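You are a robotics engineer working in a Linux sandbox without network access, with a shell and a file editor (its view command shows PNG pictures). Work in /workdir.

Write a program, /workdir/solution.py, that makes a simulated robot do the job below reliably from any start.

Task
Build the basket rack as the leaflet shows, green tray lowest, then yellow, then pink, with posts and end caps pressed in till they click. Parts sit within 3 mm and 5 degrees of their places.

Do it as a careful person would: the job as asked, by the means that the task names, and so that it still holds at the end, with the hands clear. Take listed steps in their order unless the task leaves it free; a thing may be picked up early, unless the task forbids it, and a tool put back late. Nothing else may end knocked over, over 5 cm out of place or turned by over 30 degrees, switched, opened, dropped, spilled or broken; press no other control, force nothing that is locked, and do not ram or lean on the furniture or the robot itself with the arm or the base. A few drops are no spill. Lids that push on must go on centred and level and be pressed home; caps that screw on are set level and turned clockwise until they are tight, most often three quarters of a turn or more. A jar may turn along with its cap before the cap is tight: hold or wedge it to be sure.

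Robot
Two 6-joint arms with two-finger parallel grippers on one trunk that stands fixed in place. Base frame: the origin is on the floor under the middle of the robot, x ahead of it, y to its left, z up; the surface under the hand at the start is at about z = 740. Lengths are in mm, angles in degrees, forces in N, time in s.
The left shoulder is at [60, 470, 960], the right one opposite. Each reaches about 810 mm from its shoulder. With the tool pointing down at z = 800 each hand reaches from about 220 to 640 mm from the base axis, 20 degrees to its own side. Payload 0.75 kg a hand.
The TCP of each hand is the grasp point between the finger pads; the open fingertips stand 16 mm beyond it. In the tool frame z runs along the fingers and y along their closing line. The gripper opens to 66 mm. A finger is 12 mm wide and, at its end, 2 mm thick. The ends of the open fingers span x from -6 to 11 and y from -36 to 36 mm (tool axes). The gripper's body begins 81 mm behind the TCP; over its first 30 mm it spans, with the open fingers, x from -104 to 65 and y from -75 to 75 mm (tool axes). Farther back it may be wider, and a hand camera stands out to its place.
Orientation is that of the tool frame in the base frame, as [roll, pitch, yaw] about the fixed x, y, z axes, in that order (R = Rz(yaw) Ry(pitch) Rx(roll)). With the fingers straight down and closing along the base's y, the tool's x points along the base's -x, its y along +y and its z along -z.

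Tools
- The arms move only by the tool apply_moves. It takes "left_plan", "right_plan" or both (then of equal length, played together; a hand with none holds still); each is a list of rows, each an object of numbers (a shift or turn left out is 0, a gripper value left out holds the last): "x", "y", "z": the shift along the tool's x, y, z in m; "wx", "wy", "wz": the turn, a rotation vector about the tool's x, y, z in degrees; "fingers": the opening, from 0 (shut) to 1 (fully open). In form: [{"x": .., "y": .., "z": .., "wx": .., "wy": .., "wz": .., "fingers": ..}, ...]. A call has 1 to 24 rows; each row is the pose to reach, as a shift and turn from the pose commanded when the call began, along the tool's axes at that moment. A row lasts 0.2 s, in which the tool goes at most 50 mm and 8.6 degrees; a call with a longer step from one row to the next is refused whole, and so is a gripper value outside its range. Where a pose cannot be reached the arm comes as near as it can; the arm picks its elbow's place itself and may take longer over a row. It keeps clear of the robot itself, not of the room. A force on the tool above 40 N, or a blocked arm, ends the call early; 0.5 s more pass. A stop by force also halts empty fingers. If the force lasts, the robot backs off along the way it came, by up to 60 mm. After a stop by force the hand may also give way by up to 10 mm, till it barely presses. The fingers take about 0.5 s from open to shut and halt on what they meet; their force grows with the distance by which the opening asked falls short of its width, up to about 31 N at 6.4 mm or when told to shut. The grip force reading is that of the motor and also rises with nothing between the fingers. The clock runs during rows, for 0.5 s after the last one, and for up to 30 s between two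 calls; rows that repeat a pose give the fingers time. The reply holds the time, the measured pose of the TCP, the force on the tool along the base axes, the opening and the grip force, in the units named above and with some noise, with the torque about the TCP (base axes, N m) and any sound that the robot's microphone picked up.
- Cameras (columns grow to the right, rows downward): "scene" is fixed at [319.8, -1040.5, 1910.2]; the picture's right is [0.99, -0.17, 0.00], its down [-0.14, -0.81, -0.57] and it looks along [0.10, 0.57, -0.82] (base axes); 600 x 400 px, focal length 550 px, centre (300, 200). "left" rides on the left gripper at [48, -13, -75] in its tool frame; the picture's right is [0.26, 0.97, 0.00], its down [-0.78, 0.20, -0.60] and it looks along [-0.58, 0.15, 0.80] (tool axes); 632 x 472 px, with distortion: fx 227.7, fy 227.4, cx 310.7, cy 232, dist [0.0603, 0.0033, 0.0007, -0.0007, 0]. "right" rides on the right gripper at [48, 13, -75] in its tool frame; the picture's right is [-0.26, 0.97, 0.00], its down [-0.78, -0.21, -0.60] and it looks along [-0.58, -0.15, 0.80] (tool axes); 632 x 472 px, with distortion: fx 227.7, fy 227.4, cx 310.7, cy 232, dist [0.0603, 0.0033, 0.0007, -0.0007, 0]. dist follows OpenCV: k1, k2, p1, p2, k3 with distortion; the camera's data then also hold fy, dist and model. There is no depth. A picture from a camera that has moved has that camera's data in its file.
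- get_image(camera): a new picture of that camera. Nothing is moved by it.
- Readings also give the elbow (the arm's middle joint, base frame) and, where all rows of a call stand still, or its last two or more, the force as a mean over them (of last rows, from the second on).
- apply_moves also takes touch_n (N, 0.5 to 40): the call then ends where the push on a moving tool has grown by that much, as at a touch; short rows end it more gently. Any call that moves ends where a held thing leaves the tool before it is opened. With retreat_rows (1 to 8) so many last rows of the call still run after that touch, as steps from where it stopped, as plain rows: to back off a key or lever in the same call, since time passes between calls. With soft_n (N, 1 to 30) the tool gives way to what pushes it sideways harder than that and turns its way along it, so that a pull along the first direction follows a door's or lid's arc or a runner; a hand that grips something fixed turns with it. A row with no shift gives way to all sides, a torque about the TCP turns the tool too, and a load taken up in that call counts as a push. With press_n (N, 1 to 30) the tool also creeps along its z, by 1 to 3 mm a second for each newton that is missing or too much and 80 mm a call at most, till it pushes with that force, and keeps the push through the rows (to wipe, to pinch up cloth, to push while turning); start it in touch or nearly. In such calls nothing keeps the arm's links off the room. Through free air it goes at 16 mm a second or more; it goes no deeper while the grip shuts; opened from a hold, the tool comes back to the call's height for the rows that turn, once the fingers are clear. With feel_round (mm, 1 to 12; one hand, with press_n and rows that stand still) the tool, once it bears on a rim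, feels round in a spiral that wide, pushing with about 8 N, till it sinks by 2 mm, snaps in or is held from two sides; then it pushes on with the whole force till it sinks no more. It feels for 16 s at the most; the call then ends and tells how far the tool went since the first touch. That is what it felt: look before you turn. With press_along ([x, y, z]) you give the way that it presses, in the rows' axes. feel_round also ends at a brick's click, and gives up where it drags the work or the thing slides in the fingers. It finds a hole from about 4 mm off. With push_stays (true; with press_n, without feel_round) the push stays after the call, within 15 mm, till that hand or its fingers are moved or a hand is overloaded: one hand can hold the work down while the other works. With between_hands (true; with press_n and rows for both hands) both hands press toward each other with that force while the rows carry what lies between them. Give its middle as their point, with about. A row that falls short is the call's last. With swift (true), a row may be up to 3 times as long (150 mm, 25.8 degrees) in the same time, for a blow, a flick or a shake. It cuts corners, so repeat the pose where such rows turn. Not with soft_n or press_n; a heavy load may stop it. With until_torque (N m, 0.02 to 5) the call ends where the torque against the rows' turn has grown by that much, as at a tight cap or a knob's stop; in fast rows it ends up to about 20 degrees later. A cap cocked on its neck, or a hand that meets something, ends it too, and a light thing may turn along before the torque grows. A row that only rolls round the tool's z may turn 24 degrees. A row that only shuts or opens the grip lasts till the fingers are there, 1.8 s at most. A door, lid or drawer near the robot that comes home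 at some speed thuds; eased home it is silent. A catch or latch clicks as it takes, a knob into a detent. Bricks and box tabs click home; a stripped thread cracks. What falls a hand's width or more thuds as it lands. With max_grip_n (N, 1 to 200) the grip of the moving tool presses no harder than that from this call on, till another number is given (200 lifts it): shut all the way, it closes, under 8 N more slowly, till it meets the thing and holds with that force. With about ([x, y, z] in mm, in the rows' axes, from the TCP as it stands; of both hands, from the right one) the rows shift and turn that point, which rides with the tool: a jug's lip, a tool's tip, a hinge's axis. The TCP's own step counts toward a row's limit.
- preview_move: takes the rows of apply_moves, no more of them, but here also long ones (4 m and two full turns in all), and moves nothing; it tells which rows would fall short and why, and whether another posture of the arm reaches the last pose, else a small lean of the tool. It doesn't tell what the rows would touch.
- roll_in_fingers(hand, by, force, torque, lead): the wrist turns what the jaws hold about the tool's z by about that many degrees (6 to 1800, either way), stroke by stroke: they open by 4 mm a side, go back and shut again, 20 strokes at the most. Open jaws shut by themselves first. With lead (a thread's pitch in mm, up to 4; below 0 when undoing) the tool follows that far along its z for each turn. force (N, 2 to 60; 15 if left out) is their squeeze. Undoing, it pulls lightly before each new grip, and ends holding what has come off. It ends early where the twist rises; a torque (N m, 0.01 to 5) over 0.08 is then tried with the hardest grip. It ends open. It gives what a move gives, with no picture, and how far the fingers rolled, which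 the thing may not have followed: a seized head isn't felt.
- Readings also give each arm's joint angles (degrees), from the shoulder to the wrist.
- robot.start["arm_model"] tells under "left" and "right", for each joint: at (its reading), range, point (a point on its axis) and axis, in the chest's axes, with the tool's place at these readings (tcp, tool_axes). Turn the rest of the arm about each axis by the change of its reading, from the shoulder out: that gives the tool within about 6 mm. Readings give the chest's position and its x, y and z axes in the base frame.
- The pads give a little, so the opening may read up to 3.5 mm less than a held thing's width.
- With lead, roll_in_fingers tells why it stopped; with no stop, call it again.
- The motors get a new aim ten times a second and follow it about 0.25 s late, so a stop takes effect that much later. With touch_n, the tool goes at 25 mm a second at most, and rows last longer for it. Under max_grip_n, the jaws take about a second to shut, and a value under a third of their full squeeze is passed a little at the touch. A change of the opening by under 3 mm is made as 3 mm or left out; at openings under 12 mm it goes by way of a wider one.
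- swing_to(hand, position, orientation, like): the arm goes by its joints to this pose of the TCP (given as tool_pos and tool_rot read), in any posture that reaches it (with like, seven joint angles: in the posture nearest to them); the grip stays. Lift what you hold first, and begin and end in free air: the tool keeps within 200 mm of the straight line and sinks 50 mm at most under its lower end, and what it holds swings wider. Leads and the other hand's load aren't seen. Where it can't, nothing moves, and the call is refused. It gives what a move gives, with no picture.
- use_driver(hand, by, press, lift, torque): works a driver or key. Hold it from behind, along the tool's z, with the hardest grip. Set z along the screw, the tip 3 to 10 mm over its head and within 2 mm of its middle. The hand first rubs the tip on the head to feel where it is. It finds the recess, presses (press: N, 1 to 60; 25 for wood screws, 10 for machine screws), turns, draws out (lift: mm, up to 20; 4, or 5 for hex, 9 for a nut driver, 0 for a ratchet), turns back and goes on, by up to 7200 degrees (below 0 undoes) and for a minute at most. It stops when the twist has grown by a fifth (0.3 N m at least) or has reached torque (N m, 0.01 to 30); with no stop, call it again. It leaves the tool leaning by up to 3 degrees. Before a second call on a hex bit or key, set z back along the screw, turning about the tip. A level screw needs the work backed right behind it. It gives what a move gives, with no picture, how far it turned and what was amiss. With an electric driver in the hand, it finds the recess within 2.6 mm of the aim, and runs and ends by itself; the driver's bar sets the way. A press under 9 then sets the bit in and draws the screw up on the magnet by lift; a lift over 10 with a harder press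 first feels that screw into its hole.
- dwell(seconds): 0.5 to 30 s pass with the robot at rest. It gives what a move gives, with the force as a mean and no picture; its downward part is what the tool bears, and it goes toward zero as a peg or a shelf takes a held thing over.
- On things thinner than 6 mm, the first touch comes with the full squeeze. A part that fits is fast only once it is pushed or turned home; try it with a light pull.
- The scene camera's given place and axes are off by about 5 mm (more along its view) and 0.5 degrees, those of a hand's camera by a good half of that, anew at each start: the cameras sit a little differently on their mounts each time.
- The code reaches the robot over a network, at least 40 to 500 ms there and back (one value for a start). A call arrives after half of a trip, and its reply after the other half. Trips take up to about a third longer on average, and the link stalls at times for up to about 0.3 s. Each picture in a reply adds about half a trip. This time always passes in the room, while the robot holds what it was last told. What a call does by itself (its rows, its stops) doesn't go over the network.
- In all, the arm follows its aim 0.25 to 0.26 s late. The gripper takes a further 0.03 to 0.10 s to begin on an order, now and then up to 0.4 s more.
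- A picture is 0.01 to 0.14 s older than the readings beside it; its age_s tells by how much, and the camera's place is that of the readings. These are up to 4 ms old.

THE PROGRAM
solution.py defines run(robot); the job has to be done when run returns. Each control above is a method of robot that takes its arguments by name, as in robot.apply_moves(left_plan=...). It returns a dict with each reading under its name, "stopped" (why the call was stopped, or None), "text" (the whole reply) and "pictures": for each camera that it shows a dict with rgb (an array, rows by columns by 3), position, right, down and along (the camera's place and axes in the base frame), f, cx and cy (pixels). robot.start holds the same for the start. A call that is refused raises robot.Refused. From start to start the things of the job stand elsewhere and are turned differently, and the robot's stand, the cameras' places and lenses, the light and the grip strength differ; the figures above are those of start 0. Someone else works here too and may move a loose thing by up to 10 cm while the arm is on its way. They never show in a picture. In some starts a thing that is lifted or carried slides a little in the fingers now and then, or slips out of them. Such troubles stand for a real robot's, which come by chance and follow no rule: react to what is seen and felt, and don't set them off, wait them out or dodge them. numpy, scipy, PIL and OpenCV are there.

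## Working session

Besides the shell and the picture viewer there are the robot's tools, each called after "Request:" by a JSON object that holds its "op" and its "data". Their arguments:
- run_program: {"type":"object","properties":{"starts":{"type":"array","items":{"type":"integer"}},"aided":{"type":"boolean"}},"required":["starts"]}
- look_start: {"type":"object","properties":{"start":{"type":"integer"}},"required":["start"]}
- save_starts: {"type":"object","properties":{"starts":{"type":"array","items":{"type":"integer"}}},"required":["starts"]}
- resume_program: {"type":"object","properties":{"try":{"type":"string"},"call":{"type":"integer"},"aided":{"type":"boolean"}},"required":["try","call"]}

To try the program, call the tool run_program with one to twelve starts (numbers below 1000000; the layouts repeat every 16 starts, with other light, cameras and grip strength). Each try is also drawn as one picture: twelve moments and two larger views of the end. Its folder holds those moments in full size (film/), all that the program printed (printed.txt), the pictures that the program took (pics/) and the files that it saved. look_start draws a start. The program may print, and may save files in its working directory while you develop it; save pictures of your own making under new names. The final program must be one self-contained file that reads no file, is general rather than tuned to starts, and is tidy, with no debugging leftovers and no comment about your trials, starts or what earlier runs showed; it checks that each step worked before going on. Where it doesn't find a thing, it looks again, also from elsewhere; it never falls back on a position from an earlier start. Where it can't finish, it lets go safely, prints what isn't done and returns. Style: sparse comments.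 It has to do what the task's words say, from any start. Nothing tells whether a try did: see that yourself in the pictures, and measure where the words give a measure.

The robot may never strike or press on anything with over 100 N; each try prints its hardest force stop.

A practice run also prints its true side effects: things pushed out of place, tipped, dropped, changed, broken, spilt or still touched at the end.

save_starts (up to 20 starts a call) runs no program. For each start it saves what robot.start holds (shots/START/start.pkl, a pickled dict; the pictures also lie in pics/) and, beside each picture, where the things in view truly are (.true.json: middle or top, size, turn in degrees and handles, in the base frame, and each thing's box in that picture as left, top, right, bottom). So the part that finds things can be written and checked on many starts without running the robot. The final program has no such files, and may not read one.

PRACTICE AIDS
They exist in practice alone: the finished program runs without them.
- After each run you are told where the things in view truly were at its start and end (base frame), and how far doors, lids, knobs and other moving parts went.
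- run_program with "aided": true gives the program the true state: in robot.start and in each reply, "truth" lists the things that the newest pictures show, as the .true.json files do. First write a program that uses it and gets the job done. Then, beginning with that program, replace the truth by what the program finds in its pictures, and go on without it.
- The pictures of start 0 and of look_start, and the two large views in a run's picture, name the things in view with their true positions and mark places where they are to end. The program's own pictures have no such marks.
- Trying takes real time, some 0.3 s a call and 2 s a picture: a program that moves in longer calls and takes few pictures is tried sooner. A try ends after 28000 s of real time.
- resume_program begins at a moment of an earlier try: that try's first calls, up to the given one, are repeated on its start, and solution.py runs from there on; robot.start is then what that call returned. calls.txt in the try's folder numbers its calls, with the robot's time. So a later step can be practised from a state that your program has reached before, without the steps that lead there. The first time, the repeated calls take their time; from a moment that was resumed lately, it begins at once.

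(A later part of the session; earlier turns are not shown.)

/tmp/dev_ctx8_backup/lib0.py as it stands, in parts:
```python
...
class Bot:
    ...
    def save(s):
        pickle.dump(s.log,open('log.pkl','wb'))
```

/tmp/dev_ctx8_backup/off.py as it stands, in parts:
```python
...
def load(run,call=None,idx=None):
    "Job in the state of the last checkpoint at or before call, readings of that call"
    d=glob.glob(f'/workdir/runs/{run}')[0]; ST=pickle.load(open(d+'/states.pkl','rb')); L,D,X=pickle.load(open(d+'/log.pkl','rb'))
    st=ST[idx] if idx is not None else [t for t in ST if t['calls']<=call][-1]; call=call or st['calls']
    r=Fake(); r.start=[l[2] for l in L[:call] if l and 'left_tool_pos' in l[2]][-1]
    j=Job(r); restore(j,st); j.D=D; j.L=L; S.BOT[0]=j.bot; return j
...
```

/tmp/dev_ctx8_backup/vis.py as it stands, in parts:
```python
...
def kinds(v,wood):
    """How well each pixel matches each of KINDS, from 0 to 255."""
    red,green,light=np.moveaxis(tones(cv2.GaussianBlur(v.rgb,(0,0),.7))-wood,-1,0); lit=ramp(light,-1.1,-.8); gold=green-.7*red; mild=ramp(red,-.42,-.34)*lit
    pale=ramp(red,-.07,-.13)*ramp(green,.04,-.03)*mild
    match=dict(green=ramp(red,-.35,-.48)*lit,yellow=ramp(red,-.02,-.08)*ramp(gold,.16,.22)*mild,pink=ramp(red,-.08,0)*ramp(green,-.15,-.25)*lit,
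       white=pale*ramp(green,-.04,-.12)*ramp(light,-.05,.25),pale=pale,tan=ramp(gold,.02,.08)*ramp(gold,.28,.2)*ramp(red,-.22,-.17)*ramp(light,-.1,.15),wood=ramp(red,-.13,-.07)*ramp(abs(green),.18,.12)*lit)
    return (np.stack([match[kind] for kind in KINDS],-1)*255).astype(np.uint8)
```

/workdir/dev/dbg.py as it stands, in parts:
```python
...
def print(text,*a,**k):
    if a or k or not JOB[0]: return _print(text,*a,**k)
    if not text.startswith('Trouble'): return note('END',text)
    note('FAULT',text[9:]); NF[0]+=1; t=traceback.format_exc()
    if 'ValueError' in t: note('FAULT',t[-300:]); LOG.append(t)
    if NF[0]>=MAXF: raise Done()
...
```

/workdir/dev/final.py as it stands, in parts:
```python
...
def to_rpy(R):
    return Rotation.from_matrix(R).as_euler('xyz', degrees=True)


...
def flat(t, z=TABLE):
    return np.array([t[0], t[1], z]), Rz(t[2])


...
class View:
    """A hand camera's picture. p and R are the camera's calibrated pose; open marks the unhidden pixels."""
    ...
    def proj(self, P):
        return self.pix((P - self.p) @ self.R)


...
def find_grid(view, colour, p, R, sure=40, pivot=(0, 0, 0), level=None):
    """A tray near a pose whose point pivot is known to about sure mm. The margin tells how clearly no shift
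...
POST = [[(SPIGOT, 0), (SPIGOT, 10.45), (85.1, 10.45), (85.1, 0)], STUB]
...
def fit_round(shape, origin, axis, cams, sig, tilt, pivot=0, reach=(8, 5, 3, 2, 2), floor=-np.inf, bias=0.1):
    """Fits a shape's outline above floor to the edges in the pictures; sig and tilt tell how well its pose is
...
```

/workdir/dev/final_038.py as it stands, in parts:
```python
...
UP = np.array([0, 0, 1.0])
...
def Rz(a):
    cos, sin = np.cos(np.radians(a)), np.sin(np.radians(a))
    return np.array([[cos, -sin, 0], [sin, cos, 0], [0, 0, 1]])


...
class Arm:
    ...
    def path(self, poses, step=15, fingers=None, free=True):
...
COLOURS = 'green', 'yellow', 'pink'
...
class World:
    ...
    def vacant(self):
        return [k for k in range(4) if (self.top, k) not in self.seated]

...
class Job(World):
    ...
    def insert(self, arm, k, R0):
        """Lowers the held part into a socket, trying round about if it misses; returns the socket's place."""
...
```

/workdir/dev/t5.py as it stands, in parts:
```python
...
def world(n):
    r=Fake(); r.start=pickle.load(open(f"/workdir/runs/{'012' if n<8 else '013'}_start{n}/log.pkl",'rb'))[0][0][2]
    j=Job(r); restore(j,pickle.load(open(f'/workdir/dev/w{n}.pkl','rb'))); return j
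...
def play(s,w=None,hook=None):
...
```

```bash
cd /workdir && cat dev/t7.py dev/t5.py dev/mko.sh; sed -n 126,207p dev/plan.py
```

```text
import sys; sys.path.insert(0,'/workdir/dev')
from t5 import *
def case(n,colour,seed):
    w=world(n); dice=np.random.default_rng([n,COLOURS.index(colour),seed]); skip=[int(dice.integers(2))*(colour!='green')]; done=[]
    if n==15: w.loose.append(Part('post',np.array([412,-338,744.5]),UP)) if all(np.hypot(*(p.c[:2]-[412,-338]))>30 for p in w.loose) else w.loose.append(Part('post',np.array([412,-283,744.5]),UP))
    def hook(w,m):
        if done or m[0]!='take_tray' or m[1]!=colour: return
        if skip[0] and m[4][0][2]<TABLE+50: skip[0]=0; return
        now=plan_of(*w.trays[colour]); done.append(1)
        for _ in range(200):
            t=now+np.r_[Rz(dice.uniform(0,360))[:2,0]*dice.uniform(40,100),dice.uniform(-10,10)]
            if min([w.fixed_gap(t)+6]+[w.tray_gap(t,plan_of(*w.trays[c])) for c in COLOURS if c!=colour]+[w.part_gap(t,p) for p in w.loose])>4:
                w.trays[colour]=flat(t); return '<<%s %d,%d,%d>>'%(colour[0],*t)
    print(colour[0],seed,end=' '); return play(n,w,hook)
if __name__=='__main__':
    for seed in map(int,sys.argv[2:]):
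        for n in range(int(sys.argv[1]),16,2):
            for c in COLOURS: case(n,c,seed)
import sys; sys.path.insert(0,'/workdir/dev')
from off import *
import time
def world(n):
    r=Fake(); r.start=pickle.load(open(f"/workdir/runs/{'012' if n<8 else '013'}_start{n}/log.pkl",'rb'))[0][0][2]
    j=Job(r); restore(j,pickle.load(open(f'/workdir/dev/w{n}.pkl','rb'))); return j
def draw(w):
    im=np.full((800,1300,3),235,np.uint8); px=lambda P:np.round(np.column_stack([500-P[:,1],1000-P[:,0]])).astype(np.int32)
    def poly(t,half,col,th=2): cv2.polylines(im,[px(np.array([[-1,-1],[1,-1],[1,1],[-1,1]])*half@Rz(t[2])[:2,:2].T+t[:2])],True,col,th)
    for c,col in zip(COLOURS,((0,160,0),(220,180,0),(230,80,160))): poly(plan_of(*w.trays[c]),(140,88),col,4)
    for t in w.holders: poly(t,(100,17),(150,100,50))
    poly(w.leaflet+np.r_[Rz(w.leaflet[2])[:2,0]*100,0],(100,210),(90,90,90)); n,r,l=w.edges; poly(np.array([n+350,(r+l)/2,0]),(350,(l-r)/2),(0,0,0))
    if w.site is not None: poly(w.site,(140,88),(0,0,255),1)
    for p in w.loose:
        a=px(np.array([p.o+p.a*8,p.o+p.a*(p.long-8)])); cv2.line(im,a[0].tolist(),a[1].tolist(),(0,0,200) if p.kind=='cap' else (60,60,60),20); cv2.circle(im,a[0].tolist(),5,(255,0,0),-1)
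    return im
def play(s,w=None,hook=None):
    w=w or world(s); out=[]; t0=time.time(); I=lambda c:'%d,%d'%tuple(c[:2])
    for step in range(34):
        m=len(w.seated)<12 and w.next_move()
        if not m: break
        note_=hook and hook(w,m)
        if note_: out.append(note_); continue
        if m[0]=='take_tray':
            _,c,arm,grip,goal=m; drag=grip.drag; out.append(f"{c[0].upper()}{arm.h[0]}{'D' if drag else ''}>{I(goal[0])}")
            if goal[0][2]>TABLE+50: w.top+=1; w.trays[c]=flat(plan_of(*w.trays[COLOURS[w.top-1]]),TABLE+TIER*w.top)
            else: w.trays[c]=goal
        elif m[0]=='nudge':
            _,arm,part,way,R=m; part.o=part.o+(way[3]-way[2])*.9; out.append(f'NUDGE{arm.h[0]}>{I(part.c)}')
        elif m[0]=='shove':
            _,arm,c,way,R=m; p,A=w.trays[c]; w.place_tray(c,p+(way[3]-way[2])*.9,A); out.append(f'SHOVE{arm.h[0]}>{I(w.rack)}')
        else:
            _,arm,part,g,k=m; held=held_as(part,g); w.loose.remove(part); tag=f"{arm.h[0]}{part.kind[0] if part.a[2]>.7 else 'L'}{g['lean']}{'f'*g['flip']}"+(f"[{g['gap']:.0f}]" if g['gap']<4 else '')
            if m[0]=='relay': p=w.plan_lay(arm,held,k)[1][2]; w.loose.append(p); out.append(f"R{tag}({I(part.c)}>{I(p.c)})")
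            else:
                c,(k,R,q)=w.plan_socket(arm,held,[k],w.room()); w.seated.add((w.top,k)); out.append(tag+(f':{c:.1f}' if c>1.5 else ''))
                if not route(arm,w.room(),g['q'],q,21,skin_of(held.kind,held.o,held.a)): out.append('NOROUTE')
    print(s,'OK' if len(w.seated)==12 else 'FAIL',round(time.time()-t0),*out,flush=True); return w
if __name__=='__main__':
    for s in map(int,sys.argv[1:]): play(s)
#!/bin/bash
# offline build only: dev/lib/solution.py
cd /workdir; cat dev/{base,kin,vis,grid,rev,core,find,plan,world,job,dbg}.py > dev/lib/solution.py; python3 -m py_compile dev/lib/solution.py
def seat_way(held,H,R):
    p=H-R@held.o; back=unit(R[:,2]*[1,1,0]+1e-9)
    return p-UP*SPIGOT,p+UP*14,p+UP*45-back*55,p-R[:,2]*38+UP*8
def blindness(arm,held):
    """Cost of a grip that hides the socket from the hand's camera."""
    p,R=arm.eye(); d=held.o-held.a*5-p; c=d@R; steep=-unit(d)@held.a
    return np.inf if steep<.1 else 2*ramp(abs(c[1])/c[2],.8,.92)+3*ramp(steep,.35,.1)+(held.a[0]>0)
def plan_seat(arm,room,held,H,limit=np.inf):
    out=[]
    for R in turns(held,UP):
        way=seat_way(held,H,R); q=arm.solve(way[0],R)
        if q is None: continue
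        Q=[q]+[arm.solve(p,R) for p in way[1:]]
        if any(t is None for t in Q) or np.ptp(Q,axis=0).max()>60: continue
        out.append((strain(q)+strain(Q[1])*.5+strain(Q[2])*.3+arm.regret(way[0],R),len(out),R,way,Q[2]))
    best=limit,None,None
    for cost,_,R,way,q in sorted(out):
        if cost>=best[0]: break
        gap=room.hand(arm.h,way[0],R,32,fingers=held.kind=='post')
        for p in way[2:]:
            if gap>-1.5: gap=min(gap,room.hand(arm.h,p,R,32))
        if cost+squeeze(gap-3)<best[0]: best=cost+squeeze(gap-3),R,q
    return best
def plan_grip(arm,room,part,then=None,limit=np.inf):
    """Cheapest grip on a part, counting what then(held) asks for the way on."""
    best=limit,None; later={}
    for cost,g,variants in sorted(grip_styles(part),key=lambda t:t[0]):
        if cost>=best[0]: break
        key=g['lean'],g['flip'],g['along'],g['deep']
        if cost+later.get(key,0)>=best[0]: continue
        found=try_grip(arm,room,part,g,variants)
        if not found: continue
        if key not in later: later[key]=then(held_as(part,g)) if then else 0
        if cost+found[0]+later[key]<best[0]: best=cost+found[0]+later[key],dict(found[1],variants=variants)
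    return best
def push_points(part):
    """Directions in which a lying part can be pushed, each with the place to push on."""
    if part.kind=='cap': return [(Rz(t)[:,0],part.c-Rz(t)[:,0]*11) for t in range(0,360,20)]
    a=unit(part.a*[1,1,0]); b=np.cross(UP,a)
    return [(Rz(t)@d,part.c-d*42.5+b*e) for d in (a,-a) for e in (0,7,-7) for t in (0,12,-12)]+[(d,part.c-d*10.5+a*e) for d in (b,-b) for e in (0,25,-25)]
def push_way(R,at,stroke):
    J=jaws(0)@R.T; tip=(TIPS@R.T).mean(0); d=unit(stroke); low=J[J[:,2]<J[:,2].min()+15]
    p=at-tip-d*(((low-tip)@d).max()+6); p[2]=at[2]-5.5-J[:,2].min()
    return [p-R[:,2]*45+UP*20,p-R[:,2]*20,p,p+stroke+d*6,p+stroke-R[:,2]*45]
LOCK=31
class RimGrip:
    """A grip on a tray's rim, as the tray's pose in the tool frame. To lift, the tilted fingers lock against a short wall; to drag, they only pinch."""
    def __init__(s,side,lean,tilt,along=0):
        drag=tilt!=LOCK; deep=11 if drag else 33
        edge=np.array([along,-82.5,26] if side%180 else [along,-134.7+2*drag,44.2])
        T=Rz(side+90); X=rv([tilt,0,0]); R=X@toolR(180 if lean>0 else 0,abs(lean)); t=-X[:,2]
        p=edge-R@[3,0,0]; p=p+R[:,2]*(deep-((p+TIPS@R.T-edge)@t).max())/(R[:,2]@t)
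        s.p,s.R,s.drag,s.pivot,s.w=-R.T@p,(T@R).T,drag,T@edge,27 if drag else 30
    def tool(s,p,R): Rt=R@s.R.T; return p-Rt@s.p,Rt
    def tray(s,p,R): return p+R@s.p,R@s.R
    def adjust(s,tool,tray):
        p,R=tool
        if np.linalg.norm(to_rv(s.R.T@R.T@tray[1]))>9: raise Fault('the tray has slid in the fingers')
        s.p,s.R=R.T@(tray[0]-p),R.T@tray[1]
    def skin(s): return TRAY_SKIN@s.R.T+s.p
def rim_way(grip,pose):
    p,R=grip.tool(*pose); return [p,p-R[:,2]*22,p-R[:,2]*48,p-R[:,2]*48+UP*35],R
def rim_cost(arm,room,grip,pose):
    """Cost of coming to a tray's rim or leaving it."""
    way,R=rim_way(grip,pose); Q=[arm.solve(t,R) for t in way]
    if any(q is None for q in Q) or np.ptp(Q,axis=0).max()>50: return np.inf
    return squeeze(min(room.hand(arm.h,t,R,grip.w) for t in way))+max(map(strain,Q[:2]))+arm.regret(way[0],R)
def haul(arm,room,grip,start,goal,lifts=(25,4,60,120)):
    """Cost and joint path that take a held tray, kept level, from start to goal."""
    skin=grip.skin(); a,b=plan_of(*start),plan_of(*goal); b[2]=a[2]+(b[2]-a[2]+180)%360-180; best=np.inf,None
    low=max(start[0][2],goal[0][2]); heights=[low+1] if grip.drag else [max(low+dz,TABLE+40) for dz in lifts]
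    for i,z in enumerate(heights):
        for pull in (0,-20,20,-50,50) if grip.drag else (0,50,110,-50):
            extra=.3*i+abs(pull)/100
            if extra>=best[0]: continue
            corners=[flat(t,z) for t in (a,(a+b)/2-[pull,0,0],b)]
            legs=[arm.trace([grip.tool(*t) for t in leg],20) for leg in ([start,corners[0]],corners,[corners[2],goal])]
            if any(leg is None for leg in legs): continue
            across,down=([room.posture(arm,q,12,skin)[0] for q in leg[1:]] for leg in legs[1:])
            Q=legs[0]+legs[1][1:]+legs[2][1:]; cost=extra+squeeze(min(min(across)-8*(not grip.drag),*down))+.5*max(map(strain,Q))
            if cost<best[0]: best=cost,Q
    return best
```

View /workdir/runs/039_start48/pics/216_left.png

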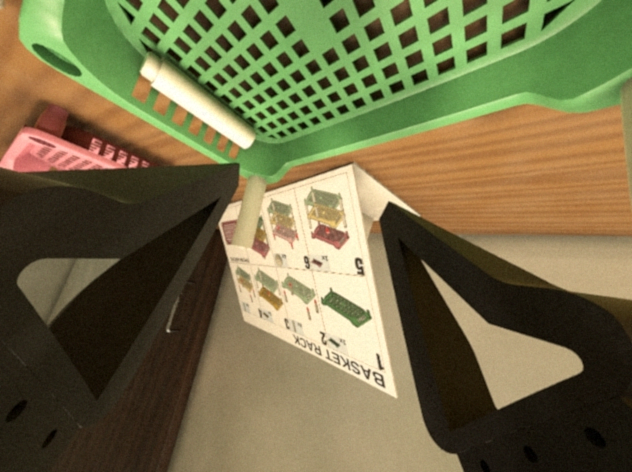

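```bash
cd /workdir && bash dev/mko.sh && cat > dev/t8.py <<'E'
import sys; sys.path.insert(0,'/workdir/dev')
from t5 import *
def case(n,top,seated,where,seed=0):
    w=world(n); dice=np.random.default_rng([n,top,seated,seed]); done=[]
    def hook(w,m):
        if done or m[0]!='fetch' or w.top!=top or 4-len(w.vacant())!=seated: return
        part=m[2]; p,R=w.trays[COLOURS[top]]; done.append(1); sg=dice.choice([-1,1]); r=10.5
        if part.kind=='post':
            if where=='short': c=np.array([sg*109.5,dice.uniform(-20,20),19.5]); a=np.array([0,dice.choice([-1,1]),0.])
            elif where=='long': c=np.array([dice.uniform(-65,65),sg*63,19.5]); a=np.array([dice.choice([-1,1]),0,0.])
            else: c=np.array([dice.uniform(-65,65),dice.uniform(-20,20),19.5]); a=Rz(dice.uniform(0,360))[:,0]
        else:
            a=Rz(dice.uniform(0,360))[:,0] if dice.random()<.7 else UP*1.
            c=np.array({'short':[sg*109,dice.uniform(-50,50),19.5],'long':[dice.uniform(-100,100),sg*62.5,19.5],'mid':[dice.uniform(-90,90),dice.uniform(-45,45),19.5]}[where])
        part.a=R@a; part.o=p+R@c-part.a*part.long/2
        return '<<%d,%d>>'%tuple(part.c[:2]-p[:2])
    print(top,seated,where,end=' '); return play(n,w,hook)
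if __name__=='__main__':
    k=0
    for top in (0,1,2):
        for where in ('short','long','mid'):
            for seated in range(4):
                for seed in (0,1):
                    k+=1
                    if k%2==int(sys.argv[1]): case((k*5)%15,top,seated,where,seed)
E
nproc; cat dev/t5.sh; (OMP_NUM_THREADS=1 timeout 560 python3 dev/t8.py 0 > v/t8a.txt 2>&1 & OMP_NUM_THREADS=1 timeout 560 python3 dev/t8.py 1 > v/t8b.txt 2>&1; wait); cat v/t8a.txt v/t8b.txt | sort | awk '{s=$1" "$2" "$3" "$4" "$5" "$6; f=0; for(i=7;i<=NF;i++){ if($i ~ /^<</) f=1; if(f && f<6){s=s" "$i; f++} } print s}'
```

```text
2
export OMP_NUM_THREADS=1 OPENBLAS_NUM_THREADS=1; cd /workdir; (timeout 560 python3 dev/t5.py 0 1 2 3 4 5 6 7 > /tmp/a.txt 2>&1 &  timeout 560 python3 dev/t5.py 8 9 10 11 12 13 14 15 > /tmp/b.txt 2>&1; wait); cat /tmp/a.txt /tmp/b.txt | cut -c1-260
0 0 long 0 FAIL 34 <<-63,-29>> lp45 rL60 rL60 rp45
0 0 long 5 FAIL 4 <<63,-31>> lp45 rp45 lp45 rp45
0 0 mid 0 OK 7 <<11,23>> lp45 rL50f rL60 rL60
0 0 mid 10 OK 7 <<-13,-38>> lL50f[1] rp45 lp45 rp45
0 0 short 10 FAIL 29 <<-1,-109>> lp45 rp45 lp45 rp45
0 0 short 5 FAIL 18 <<-12,109>> lp45 rp45 lp45 rp45
0 1 long 0 FAIL 33 <<-63,-46>> rL60 lp45 rp45 Yl>570,-30
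0 1 long 10 FAIL 39 <<-63,63>> rp45 lp45 rp45 Yl>560,-20
0 1 mid 10 OK 7 <<12,-51>> rL60 lp45 rp45 Yl>560,-20
0 1 mid 5 OK 3 <<-7,-14>> rL60 lp45 rp45 Yl>570,-10
0 1 short 0 FAIL 16 <<4,109>> rL60 lp45 rp45 Yl>570,-30
0 1 short 5 FAIL 15 <<-8,-109>> rp45 lp45 rp45 Yl>570,-10
0 2 long 10 FAIL 12 <<63,14>> lp45 rp45 Yl>560,-20 RrL90(435,-419>344,-16)
0 2 long 5 FAIL 4 <<63,-19>> lp45 rp45 Yl>570,-10 lL50[2]
0 2 mid 0 OK 8 <<-8,-9>> RrL128(561,-39>442,-678) rL60 rL60 Yl>570,-30
0 2 mid 5 OK 3 <<-12,-13>> lL60[1] rp45 Yl>570,-10 lp45
0 2 short 0 FAIL 19 <<-12,109>> rL60 rp45 Yl>570,-30 lL68
0 2 short 10 FAIL 23 <<10,109>> lp45 rp45 Yl>560,-20 RrL90(435,-419>344,-16)
0 3 long 0 OK 13 <<-63,-7>> NUDGEr>522,33 RrL128[-1](522,33>427,-678) rL60 Yl>570,-30
0 3 long 5 FAIL 5 <<63,-39>> rp45 Yl>570,-10 lp45 rL60
0 3 mid 0 OK 8 <<11,-61>> RrL112[1](581,-91>427,-678) rp45 Yl>570,-30 lL68
0 3 mid 10 FAIL 7 <<17,55>> rp45 Yl>560,-20 lp45 rL68
0 3 short 10 FAIL 17 <<0,109>> rp45 Yl>560,-20 lp45 rL68
0 3 short 5 FAIL 11 <<5,109>> rp45 Yl>570,-10 lp45 rL60
1 0 long 0 OK 22 <<-63,7>> Rrp62(415,-283>352,21) lL68 rp45 NUDGEr>519,35
1 0 long 5 FAIL 17 <<-63,-34>> lL50[2] rp45 rL68
1 0 mid 0 OK 21 <<-19,10>> Rrp62(415,-283>352,21) lL68 rp45 RlL128[1](550,-19>502,342)
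1 0 mid 10 OK 30 <<-14,32>> RrL90(435,-419>344,-16) lL60 rp45 RlL128[2](545,12>509,304)
1 0 short 10 FAIL 17 <<-6,-109>> RrL90(435,-419>344,-16) lL60 rp45 rL68[2]
1 0 short 5 FAIL 9 <<1,-109>> lL50[2] rp45 rL68
1 1 long 0 FAIL 8 <<63,-51>> rp45 rL60
1 1 long 10 FAIL 8 <<63,23>> rL68 rL68[2]
1 1 mid 10 OK 7 <<13,-18>> rL50 rL68 rL60[2] Pr>560,-20
1 1 mid 5 OK 4 <<16,7>> rL60 RrL128(586,-2>500,-274) rL68 rL68[4]
1 1 short 0 FAIL 11 <<9,109>> rp45 rL60
1 1 short 5 FAIL 8 <<-4,109>> rL60 rL68
1 2 long 10 FAIL 9 <<63,-27>> rL68[2]
1 2 long 5 FAIL 7 <<63,64>> rL68
1 2 mid 0 OK 7 <<-14,-27>> lL50f rL60 Pr>570,-30 lc55
1 2 mid 5 OK 5 <<-3,42>> RrL50f(566,32>410,-674) rL60:1.6 rL68[4] Pr>570,-10
1 2 short 0 FAIL 12 <<-14,-109>> rL60
1 2 short 10 FAIL 10 <<11,109>> rL68[2]
1 3 long 0 FAIL 8 <<63,21>>
1 3 long 5 FAIL 17 <<-63,56>>
1 3 mid 0 OK 7 <<-1,-10>> rL60[1] Pr>570,-30 lc55 rc45
1 3 mid 10 OK 9 <<-7,-60>> RrL112(552,-80>389,-676) rL60 Pr>560,-20 lc45
1 3 short 10 FAIL 8 <<-15,109>>
1 3 short 5 FAIL 5 <<-9,109>>
2 0 long 0 FAIL 13 <<-62,-76>> lc55 rc45 rc55
2 0 long 5 OK 12 <<62,-47>> lc45 rc45 rc55:3.5 RrL55[-1](632,-57>485,-674)
2 0 mid 0 OK 8 <<-15,-20>> lc55 rc45 lc55 rc45
2 0 mid 10 OK 8 <<4,83>> lc45 rc45 rc55:1.9 RlL45[-0](564,63>344,4)
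2 0 short 10 FAIL 9 <<0,-109>> lc45 rc45 rc55:1.9
2 0 short 5 FAIL 6 <<-20,109>> lc45 rc45 rc55:3.5
2 1 long 0 OK 9 <<-62,-51>> rc45 lc45 rc35[2]
2 1 long 10 OK 9 <<-62,62>> rc45 lc45 RlL35[-1](497,42>344,4) rc45
2 1 mid 10 OK 7 <<10,-75>> rc45 lc45 rc45
2 1 mid 5 FAIL 5 <<42,-72>> rc45 lc45
2 1 short 0 FAIL 9 <<-33,109>> rc45 lc45
2 1 short 5 FAIL 5 <<-14,109>> rc45 rc55:3.5
2 2 long 10 OK 13 <<62,-43>> rc55:1.9 RrL55[2](622,-63>479,-676) rc45
2 2 long 5 FAIL 12 <<-62,12>> rc55:3.5
2 2 mid 0 FAIL 8 <<28,53>> rc55 NUDGEr>589,39
2 2 mid 5 OK 4 <<9,42>> lL50[3] rc45
2 2 short 0 FAIL 9 <<-37,109>> rc55
2 2 short 10 FAIL 11 <<-29,-109>> rc55:1.9
2 3 long 0 FAIL 9 <<62,-89>>
2 3 long 5 FAIL 10 <<-62,-70>>
2 3 mid 0 OK 14 <<34,22>> RrL55[0](604,-7>472,-678) rc45
2 3 mid 10 OK 16 <<-35,59>> RrL45[4](524,39>479,-676) rc45
2 3 short 10 FAIL 9 <<32,-109>>
2 3 short 5 FAIL 5 <<2,109>>
```

```bash
cd /workdir && ls runs/039_start48 runs/039_start48/film | head -40; cat dev/grid.py | head -60; cat dev/vis.py; cat dev/off.py; cat runs/039_start48/pics/216_left.json
```

```text
runs/039_start48:
calls.txt
film
film.png
pics
printed.txt
solution.py

runs/039_start48/film:
00_0s.png
01_44s.png
02_83s.png
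03_122s.png
04_151s.png
05_212s.png
06_266s.png
07_394s.png
08_494s.png
09_684s.png
10_807s.png
11_922s.png
'# A tray\'s pose, from the grid of holes in its floor'
PITCH=np.array([13.9,13.23]); GRID_Z=9.0; SOLID,CUT,HOLE=range(3)
CHAN={'green':np.array([-.4,1,0]),'yellow':np.array([.8,.2,-.2]),'pink':np.array([.7,-1,1.3])}
HULL=np.array([[[-141,-89,17],[141,89,27]],[[-128,-79,6],[128,79,27]],[[88,-89,-1],[141,89,45]],[[-141,-89,-1],[-88,89,45]]],float)
FLANGE=np.array([[u,s*84,26] for s in (-1,1) for u in range(-80,81,8)]+[[s*135,w,44] for s in (-1,1) for w in range(-64,65,8)],float)
def cell_kind(ij):
    a,b=np.abs(ij+[0,.5]).T
    return np.where((a<=8)&(b<5)&~((a==0)&(b<1))&(a+b<12),np.where(a+b>11,CUT,HOLE),SOLID)
def cell_xyz(ij): return np.column_stack([(ij+[0,.5])*PITCH,np.full(len(ij),GRID_Z)])
def grid_holes(v,colour,p,R):
    """Places and rays of the holes of a tray at about this pose, and a 0.5 mm map of its plain floor."""
    U,V=np.meshgrid(np.arange(-170,170,.5),np.arange(-120,120,.5))
    c=(np.stack([U,V,0*U+GRID_Z],-1)@R.T+p-v.p)@v.R; px=v.pix(c).astype(np.float32)
    floor=cv2.remap(v.rgb.astype(np.float32)@CHAN[colour].astype(np.float32),px[...,0],px[...,1],cv2.INTER_CUBIC,borderValue=0); floor[c[...,2]<10]=0
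    floor=cv2.GaussianBlur(floor,(0,0),1); window=np.ones((23,23),np.uint8)
    closed=cv2.morphologyEx(floor,cv2.MORPH_CLOSE,window); depth=(closed-floor)/np.maximum(closed,25); deepest=cv2.dilate(depth,window)
    holes=(depth>.5*deepest)&(deepest>.2)&(closed>25)
    count,labels,stats,_=cv2.connectedComponentsWithStats(holes.astype(np.uint8),connectivity=4)
    weight=np.clip(depth/np.maximum(deepest,.01)-.35,0,.4); labels=cv2.dilate(labels.astype(np.float32),np.ones((3,3),np.uint8)).astype(int)
    total,u,w=(np.bincount(labels.ravel(),(weight*M).ravel(),count) for M in (1,U,V))
    wide,high,area=stats[:,2:].T; ok=(area>56)&(area<360)&(wide<25)&(high<25)&(area>.5*wide*high); ok[0]=False
    uv=(np.column_stack([u,w])/(total[:,None]+1e-9))[ok]
    rays=(np.column_stack([uv,np.full(len(uv),GRID_Z)])@R.T+p-v.p)@v.R
    bright=np.median(closed[holes]) if holes.any() else 255
    return uv,rays/rays[:,2:],(depth<.1)&(floor>.55*bright)
def lattice(uv):
    """The largest square lattice among the points, as a dict from cell to point number."""
    if len(uv)<12: return {}
    tree=cKDTree(uv); pairs=tree.query_pairs(18,output_type='ndarray'); d=uv[pairs[:,1]]-uv[pairs[:,0]]; d=d[np.hypot(*d.T)>10]
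    if len(d)<12: return {}
    turn=np.angle(np.exp(4j*np.arctan2(d[:,1],d[:,0])).sum(),deg=True)/4; best={}; seen=set()
    for seed in range(len(uv)):
        if seed in seen: continue
        cells={(0,0):seed}; used={seed}; todo=[((0,0),Rz(-turn)[:2,:2]*np.median(np.hypot(*d.T)))]
        while todo:
            cell,steps=todo.pop(0)
            for axis,sign in product((0,1),(1,-1)):
                beside=(cell[0]+sign*(axis==0),cell[1]+sign*(axis==1))
                if beside in cells: continue
                miss,k=tree.query(uv[cells[cell]]+sign*steps[axis])
                if miss<2.6 and k not in used:
                    onward=steps.copy(); onward[axis]=.6*steps[axis]+.4*sign*(uv[k]-uv[cells[cell]]); cells[beside]=k; used.add(k); todo.append((beside,onward))
        seen|=used; best=max(best,cells,key=len)
    return best
def fit_pose(v,X,rays,p,R,level=None):
    """The pose that puts a tray's points X on the camera's rays; with level, it lies flat at that height."""
    Rc,pc=v.R.T@R,v.R.T@(p-v.p)
    for _ in range(8):
        Y=X@Rc.T; c=Y+pc; z=c[:,2:]; e=(rays[:,:2]-c[:,:2]/z)
        Jp=np.zeros((len(X),2,3)); Jp[:,0,0]=Jp[:,1,1]=1/z[:,0]; Jp[:,:,2]=-c[:,:2]/z**2
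        J=np.concatenate([Jp,np.cross(Y[:,None,:],Jp)],2)
        r=np.hypot(*e.T)*z[:,0]; w=z[:,0]/np.sqrt(1+(r/max(.3,2*np.median(r)))**4)
        A,b=(J*w[:,None,None]).reshape(-1,6),(e*w[:,None]).ravel()
        if level is not None:
            A=np.vstack([A,np.r_[v.R[2],0,0,0],np.c_[np.zeros((2,3)),200*v.R[:2]]])
            b=np.r_[b,level-v.p[2]-v.R[2]@pc,200*np.cross(v.R@Rc[:,2],UP)[:2]]
        x=np.linalg.lstsq(A,b,rcond=None)[0]
        pc=pc+x[:3]; Rc=Rotation.from_rotvec(x[3:]).as_matrix()@Rc
    return v.R@pc+v.p,v.R@Rc
def outline_misses(v,colour,p,R,shifts):
'# Pictures'
FINGER=np.array([[x,y,z] for z,x0,x1,t in ((18.5,-3,9,3),(0,-8,12,11),(-20,-16,19,19),(-40,-23,24,24),(-55,-29,28,27),(-68,-29,28,27)) for x in (x0,x1) for y in (-1,t)],float)
KINDS=('green','yellow','pink','white','pale','tan','wood')
class View:
    """A hand camera's picture. p and R are the camera's calibrated pose; open marks the unhidden pixels."""
    def __init__(s,pic,arm):
        s.rgb=np.asarray(pic['rgb']); s.size=np.array(s.rgb.shape[1::-1])
        s.K=np.array([[pic['f'],0,pic['cx']-.5],[0,pic.get('fy',pic['f']),pic['cy']-.5],[0,0,1.]])
        s.dist=np.array(pic.get('dist',np.zeros(5)),float)
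        U,_,V=np.linalg.svd(np.column_stack([pic['right'],pic['down'],pic['along']]))
        s.p0,s.R0=np.array(pic['position'],float),U@V; s.q,s.hand,s.width=arm.q,arm.h,arm.width; arm.place(s)
        s.kinds=None if arm.wood is None else kinds(s,arm.wood); s.open=s.past_fingers()
    def past_fingers(s):
        mask=np.ones(s.rgb.shape[:2],np.uint8); p,R=s.tool
        for sign in (1,-1):
            u=s.proj(((FINGER+[0,s.width/2,0])*[1,sign,1])@R.T+p).clip(-3000,3000)
            cv2.fillConvexPoly(mask,cv2.convexHull(u.astype(np.int32)),0)
        return mask
    def hide(s,shape,o,a):
        """Leaves a round part out of what the picture is used for."""
        P=outline(shape,o,a,s.p)[0]; P=P[(P-s.p)@s.R[:,2]>10]
        if len(P)>2:
            hull=cv2.convexHull(s.proj(P).clip(-3000,3000).round().astype(np.int32))
            cv2.fillConvexPoly(s.open,hull,0); cv2.polylines(s.open,[hull],True,0,4)
    def shows(s,kind): return (s.kinds[...,KINDS.index(kind)]>128)&(s.open>0)
    def rays(s,px):
        n=cv2.undistortPointsIter(np.asarray(px,float).reshape(-1,1,2),s.K,s.dist,None,None,(3,30,1e-9)).reshape(-1,2)
        return np.column_stack([n,np.ones(len(n))])
    def pix(s,c):
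        """Pixels of points given in the camera's axes."""
        z=np.maximum(c[...,2],1e-3); x=np.clip(c[...,0]/z,-3,3); y=np.clip(c[...,1]/z,-3,3); r=x*x+y*y
        k1,k2,p1,p2,k3=s.dist; g=1+r*(k1+r*(k2+r*k3))
        return np.stack([s.K[0,0]*(x*g+2*p1*x*y+p2*(r+2*x*x))+s.K[0,2], s.K[1,1]*(y*g+p1*(r+2*y*y)+2*p2*x*y)+s.K[1,2]],-1)
    def proj(s,P): return s.pix((P-s.p)@s.R)
def tones(rgb):
    L=np.log(rgb.astype(np.float32)+4); return np.stack([L[...,0]-L[...,1],L[...,1]-L[...,2],L[...,1]],-1)
def wood_tone(views):
    """The table's colour in one camera, which serves as its white balance."""
    T=np.vstack([tones(v.rgb[::4,::4])[v.open[::4,::4]>0] for v in views]); t=np.array([.24,.36,4.8])
    for r in (.16,.1,.06): t=np.median(T[(np.hypot(*(T[:,:2]-t[:2]).T)<r)&(T[:,2]>4.2)],0)
    return t.astype(np.float32)
def kinds(v,wood):
    """How well each pixel matches each of KINDS, from 0 to 255."""
    red,green,light=np.moveaxis(tones(cv2.GaussianBlur(v.rgb,(0,0),.7))-wood,-1,0); lit=ramp(light,-1.1,-.8); gold=green-.7*red; mild=ramp(red,-.42,-.34)*lit
    pale=ramp(red,-.07,-.13)*ramp(green,.04,-.03)*mild
    match=dict(green=ramp(red,-.35,-.48)*lit,yellow=ramp(red,-.02,-.08)*ramp(gold,.16,.22)*mild,pink=ramp(red,-.08,0)*ramp(green,-.15,-.25)*lit,
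       white=pale*ramp(green,-.04,-.12)*ramp(light,-.05,.25),pale=pale,tan=ramp(gold,.02,.08)*ramp(gold,.28,.2)*ramp(red,-.22,-.17)*ramp(light,-.1,.15),wood=ramp(red,-.13,-.07)*ramp(abs(green),.18,.12)*lit)
    return (np.stack([match[kind] for kind in KINDS],-1)*255).astype(np.uint8)
import sys,glob,pickle,numpy as np,cv2
sys.path.insert(0,'/workdir/dev/lib'); import solution as S; from solution import *
np.set_printoptions(precision=1,suppress=True,linewidth=200)
class Fake:
    class Refused(Exception): pass
def load(run,call=None,idx=None):
    "Job in the state of the last checkpoint at or before call, readings of that call"
    d=glob.glob(f'/workdir/runs/{run}')[0]; ST=pickle.load(open(d+'/states.pkl','rb')); L,D,X=pickle.load(open(d+'/log.pkl','rb'))
    st=ST[idx] if idx is not None else [t for t in ST if t['calls']<=call][-1]; call=call or st['calls']
    r=Fake(); r.start=[l[2] for l in L[:call] if l and 'left_tool_pos' in l[2]][-1]
    j=Job(r); restore(j,st); j.D=D; j.L=L; S.BOT[0]=j.bot; return j
def view(j,n):
    v=View.__new__(View); v.__dict__.update(j.D[n-1]); v.rgb=cv2.imdecode(v.rgb,1)
    if 'size' not in v.__dict__: v.size=np.array([v.w,v.h]); v.K=v.K-[[0,0,.5],[0,0,.5],[0,0,0]]
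    v.kinds=kinds(v,j.bot.arm[v.hand].wood); v.open=v.past_fingers(); return v
{"position": [481.3, 47.8, 888.4], "right": [0.5062, 0.8344, -0.2176], "down": [0.3275, 0.0473, 0.9437], "along": [0.7978, -0.549, -0.2493], "f": 227.7, "cx": 310.7, "cy": 232.0, "fy": 227.4, "dist": [0.0603, 0.0033, 0.0007, -0.0007, 0], "model": "radial", "age_s": 0.041}
```

```bash
cd /workdir && cat > dev/u4.py <<'E'
import sys; sys.path.insert(0,'/workdir/dev')
from off import *
import json
from PIL import Image
def rawview(f):
    pic=json.load(open(f+'.json')); v=View.__new__(View); v.rgb=np.array(Image.open(f+'.png').convert('RGB')); v.size=np.array(v.rgb.shape[1::-1])
    v.K=np.array([[pic['f'],0,pic['cx']-.5],[0,pic['fy'],pic['cy']-.5],[0,0,1.]]); v.dist=np.array(pic['dist'],float)
    U,_,V=np.linalg.svd(np.column_stack([pic['right'],pic['down'],pic['along']])); v.p,v.R=np.array(pic['position']),U@V
    v.open=np.ones(v.rgb.shape[:2],np.uint8); v.kinds=kinds(v,np.array([.24,.36,4.8],np.float32)); return v
VS=[]
for n in ('214_left','216_left','219_right'):
    v=rawview('/workdir/runs/039_start48/pics/'+n); best=None
    for dx in (0,-14,14):
      for dy in (0,-14,14):
        g=find_grid(v,'green',*flat([548+dx,-33+dy,-87]),30)
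        if g and (not best or g['margin']>best['margin']): best=g
    g=best; print(n,g['n'],g['margin'],g['cost'],g['p'],to_rpy(g['R']))
    v.p,v.R=g['R'].T@(v.p-g['p']),g['R'].T@v.R; VS.append(v)
for u in (100,105,110):
  for sg in (1,-1):
    f=max((fit_round(POST,np.array([u,w-42*sg,19.5]),np.array([0,sg,0.]),[(v,v.p,v.R) for v in VS],(3,3,2),4,42) for w in (-14,-7,0,7,14)),key=lambda f:f['good']); print(f['o']+f['a']*42.5,f['a'].round(2),round(f['good'],2))
out=[]
for v in VS:
    K=4; im=cv2.resize(v.rgb,None,fx=K,fy=K,interpolation=cv2.INTER_CUBIC)
    for (u,z),col in (((118,9),(255,0,0)),((122,9),(0,0,255)),((126,44),(255,0,0)),((130,44),(0,0,255)),((140,44),(255,0,255))):
        for sg in (1,-1):
            P=v.proj(np.array([[sg*u,w,z] for w in np.linspace(-45,45,10)])); cv2.polylines(im,[((P+.5)*K).astype(np.int32)],False,col,1)
    out.append(im)
Image.fromarray(np.vstack([out[1][0:800,300:1300][::-1,::-1]])).save('/workdir/v/a.png')
pickle.dump(out,open('/tmp/o.pkl','wb'))
P=VS[2].proj(np.array([[-120,0,20.]]))[0]*4; x,y=P.astype(int); print(P)
Image.fromarray(np.hstack([out[1][0:800,300:1300][::-1,::-1],out[2][max(0,y-400):max(0,y-400)+800,x-400:x+400][::-1,::-1]])).save('/workdir/v/a.png')
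E
python3 dev/u4.py
```

```text
214_left 113 29.91587317486592 0.2530547573423359 [542.2 -31.5 738.2] [ -2.6  -1.  -84.2]
216_left 74 9.436109022134598 3.353995282976183 [548.5 -29.4 738.4] [ -2.8  -1.2 -83.8]
219_right 124 34.93284242652611 3.6220947172728315 [544.8 -30.9 737.5] [ -0.7   0.8 -85.7]
[99.  -1.6 18.3] [-0.  1.  0.] 0.41
[99.  -7.7 18.3] [ 0. -1. -0.] 0.43
[105.5  -2.   22.1] [ 0.1  1.  -0.1] 0.61
[104.9  -0.6  22.5] [-0. -1.  0.] 0.56
[108.9  -1.4  19.9] [-0.  1. -0.] 0.81
[108.9   0.6  20. ] [ 0. -1. -0.] 0.74
[1599.2  404.7]
```

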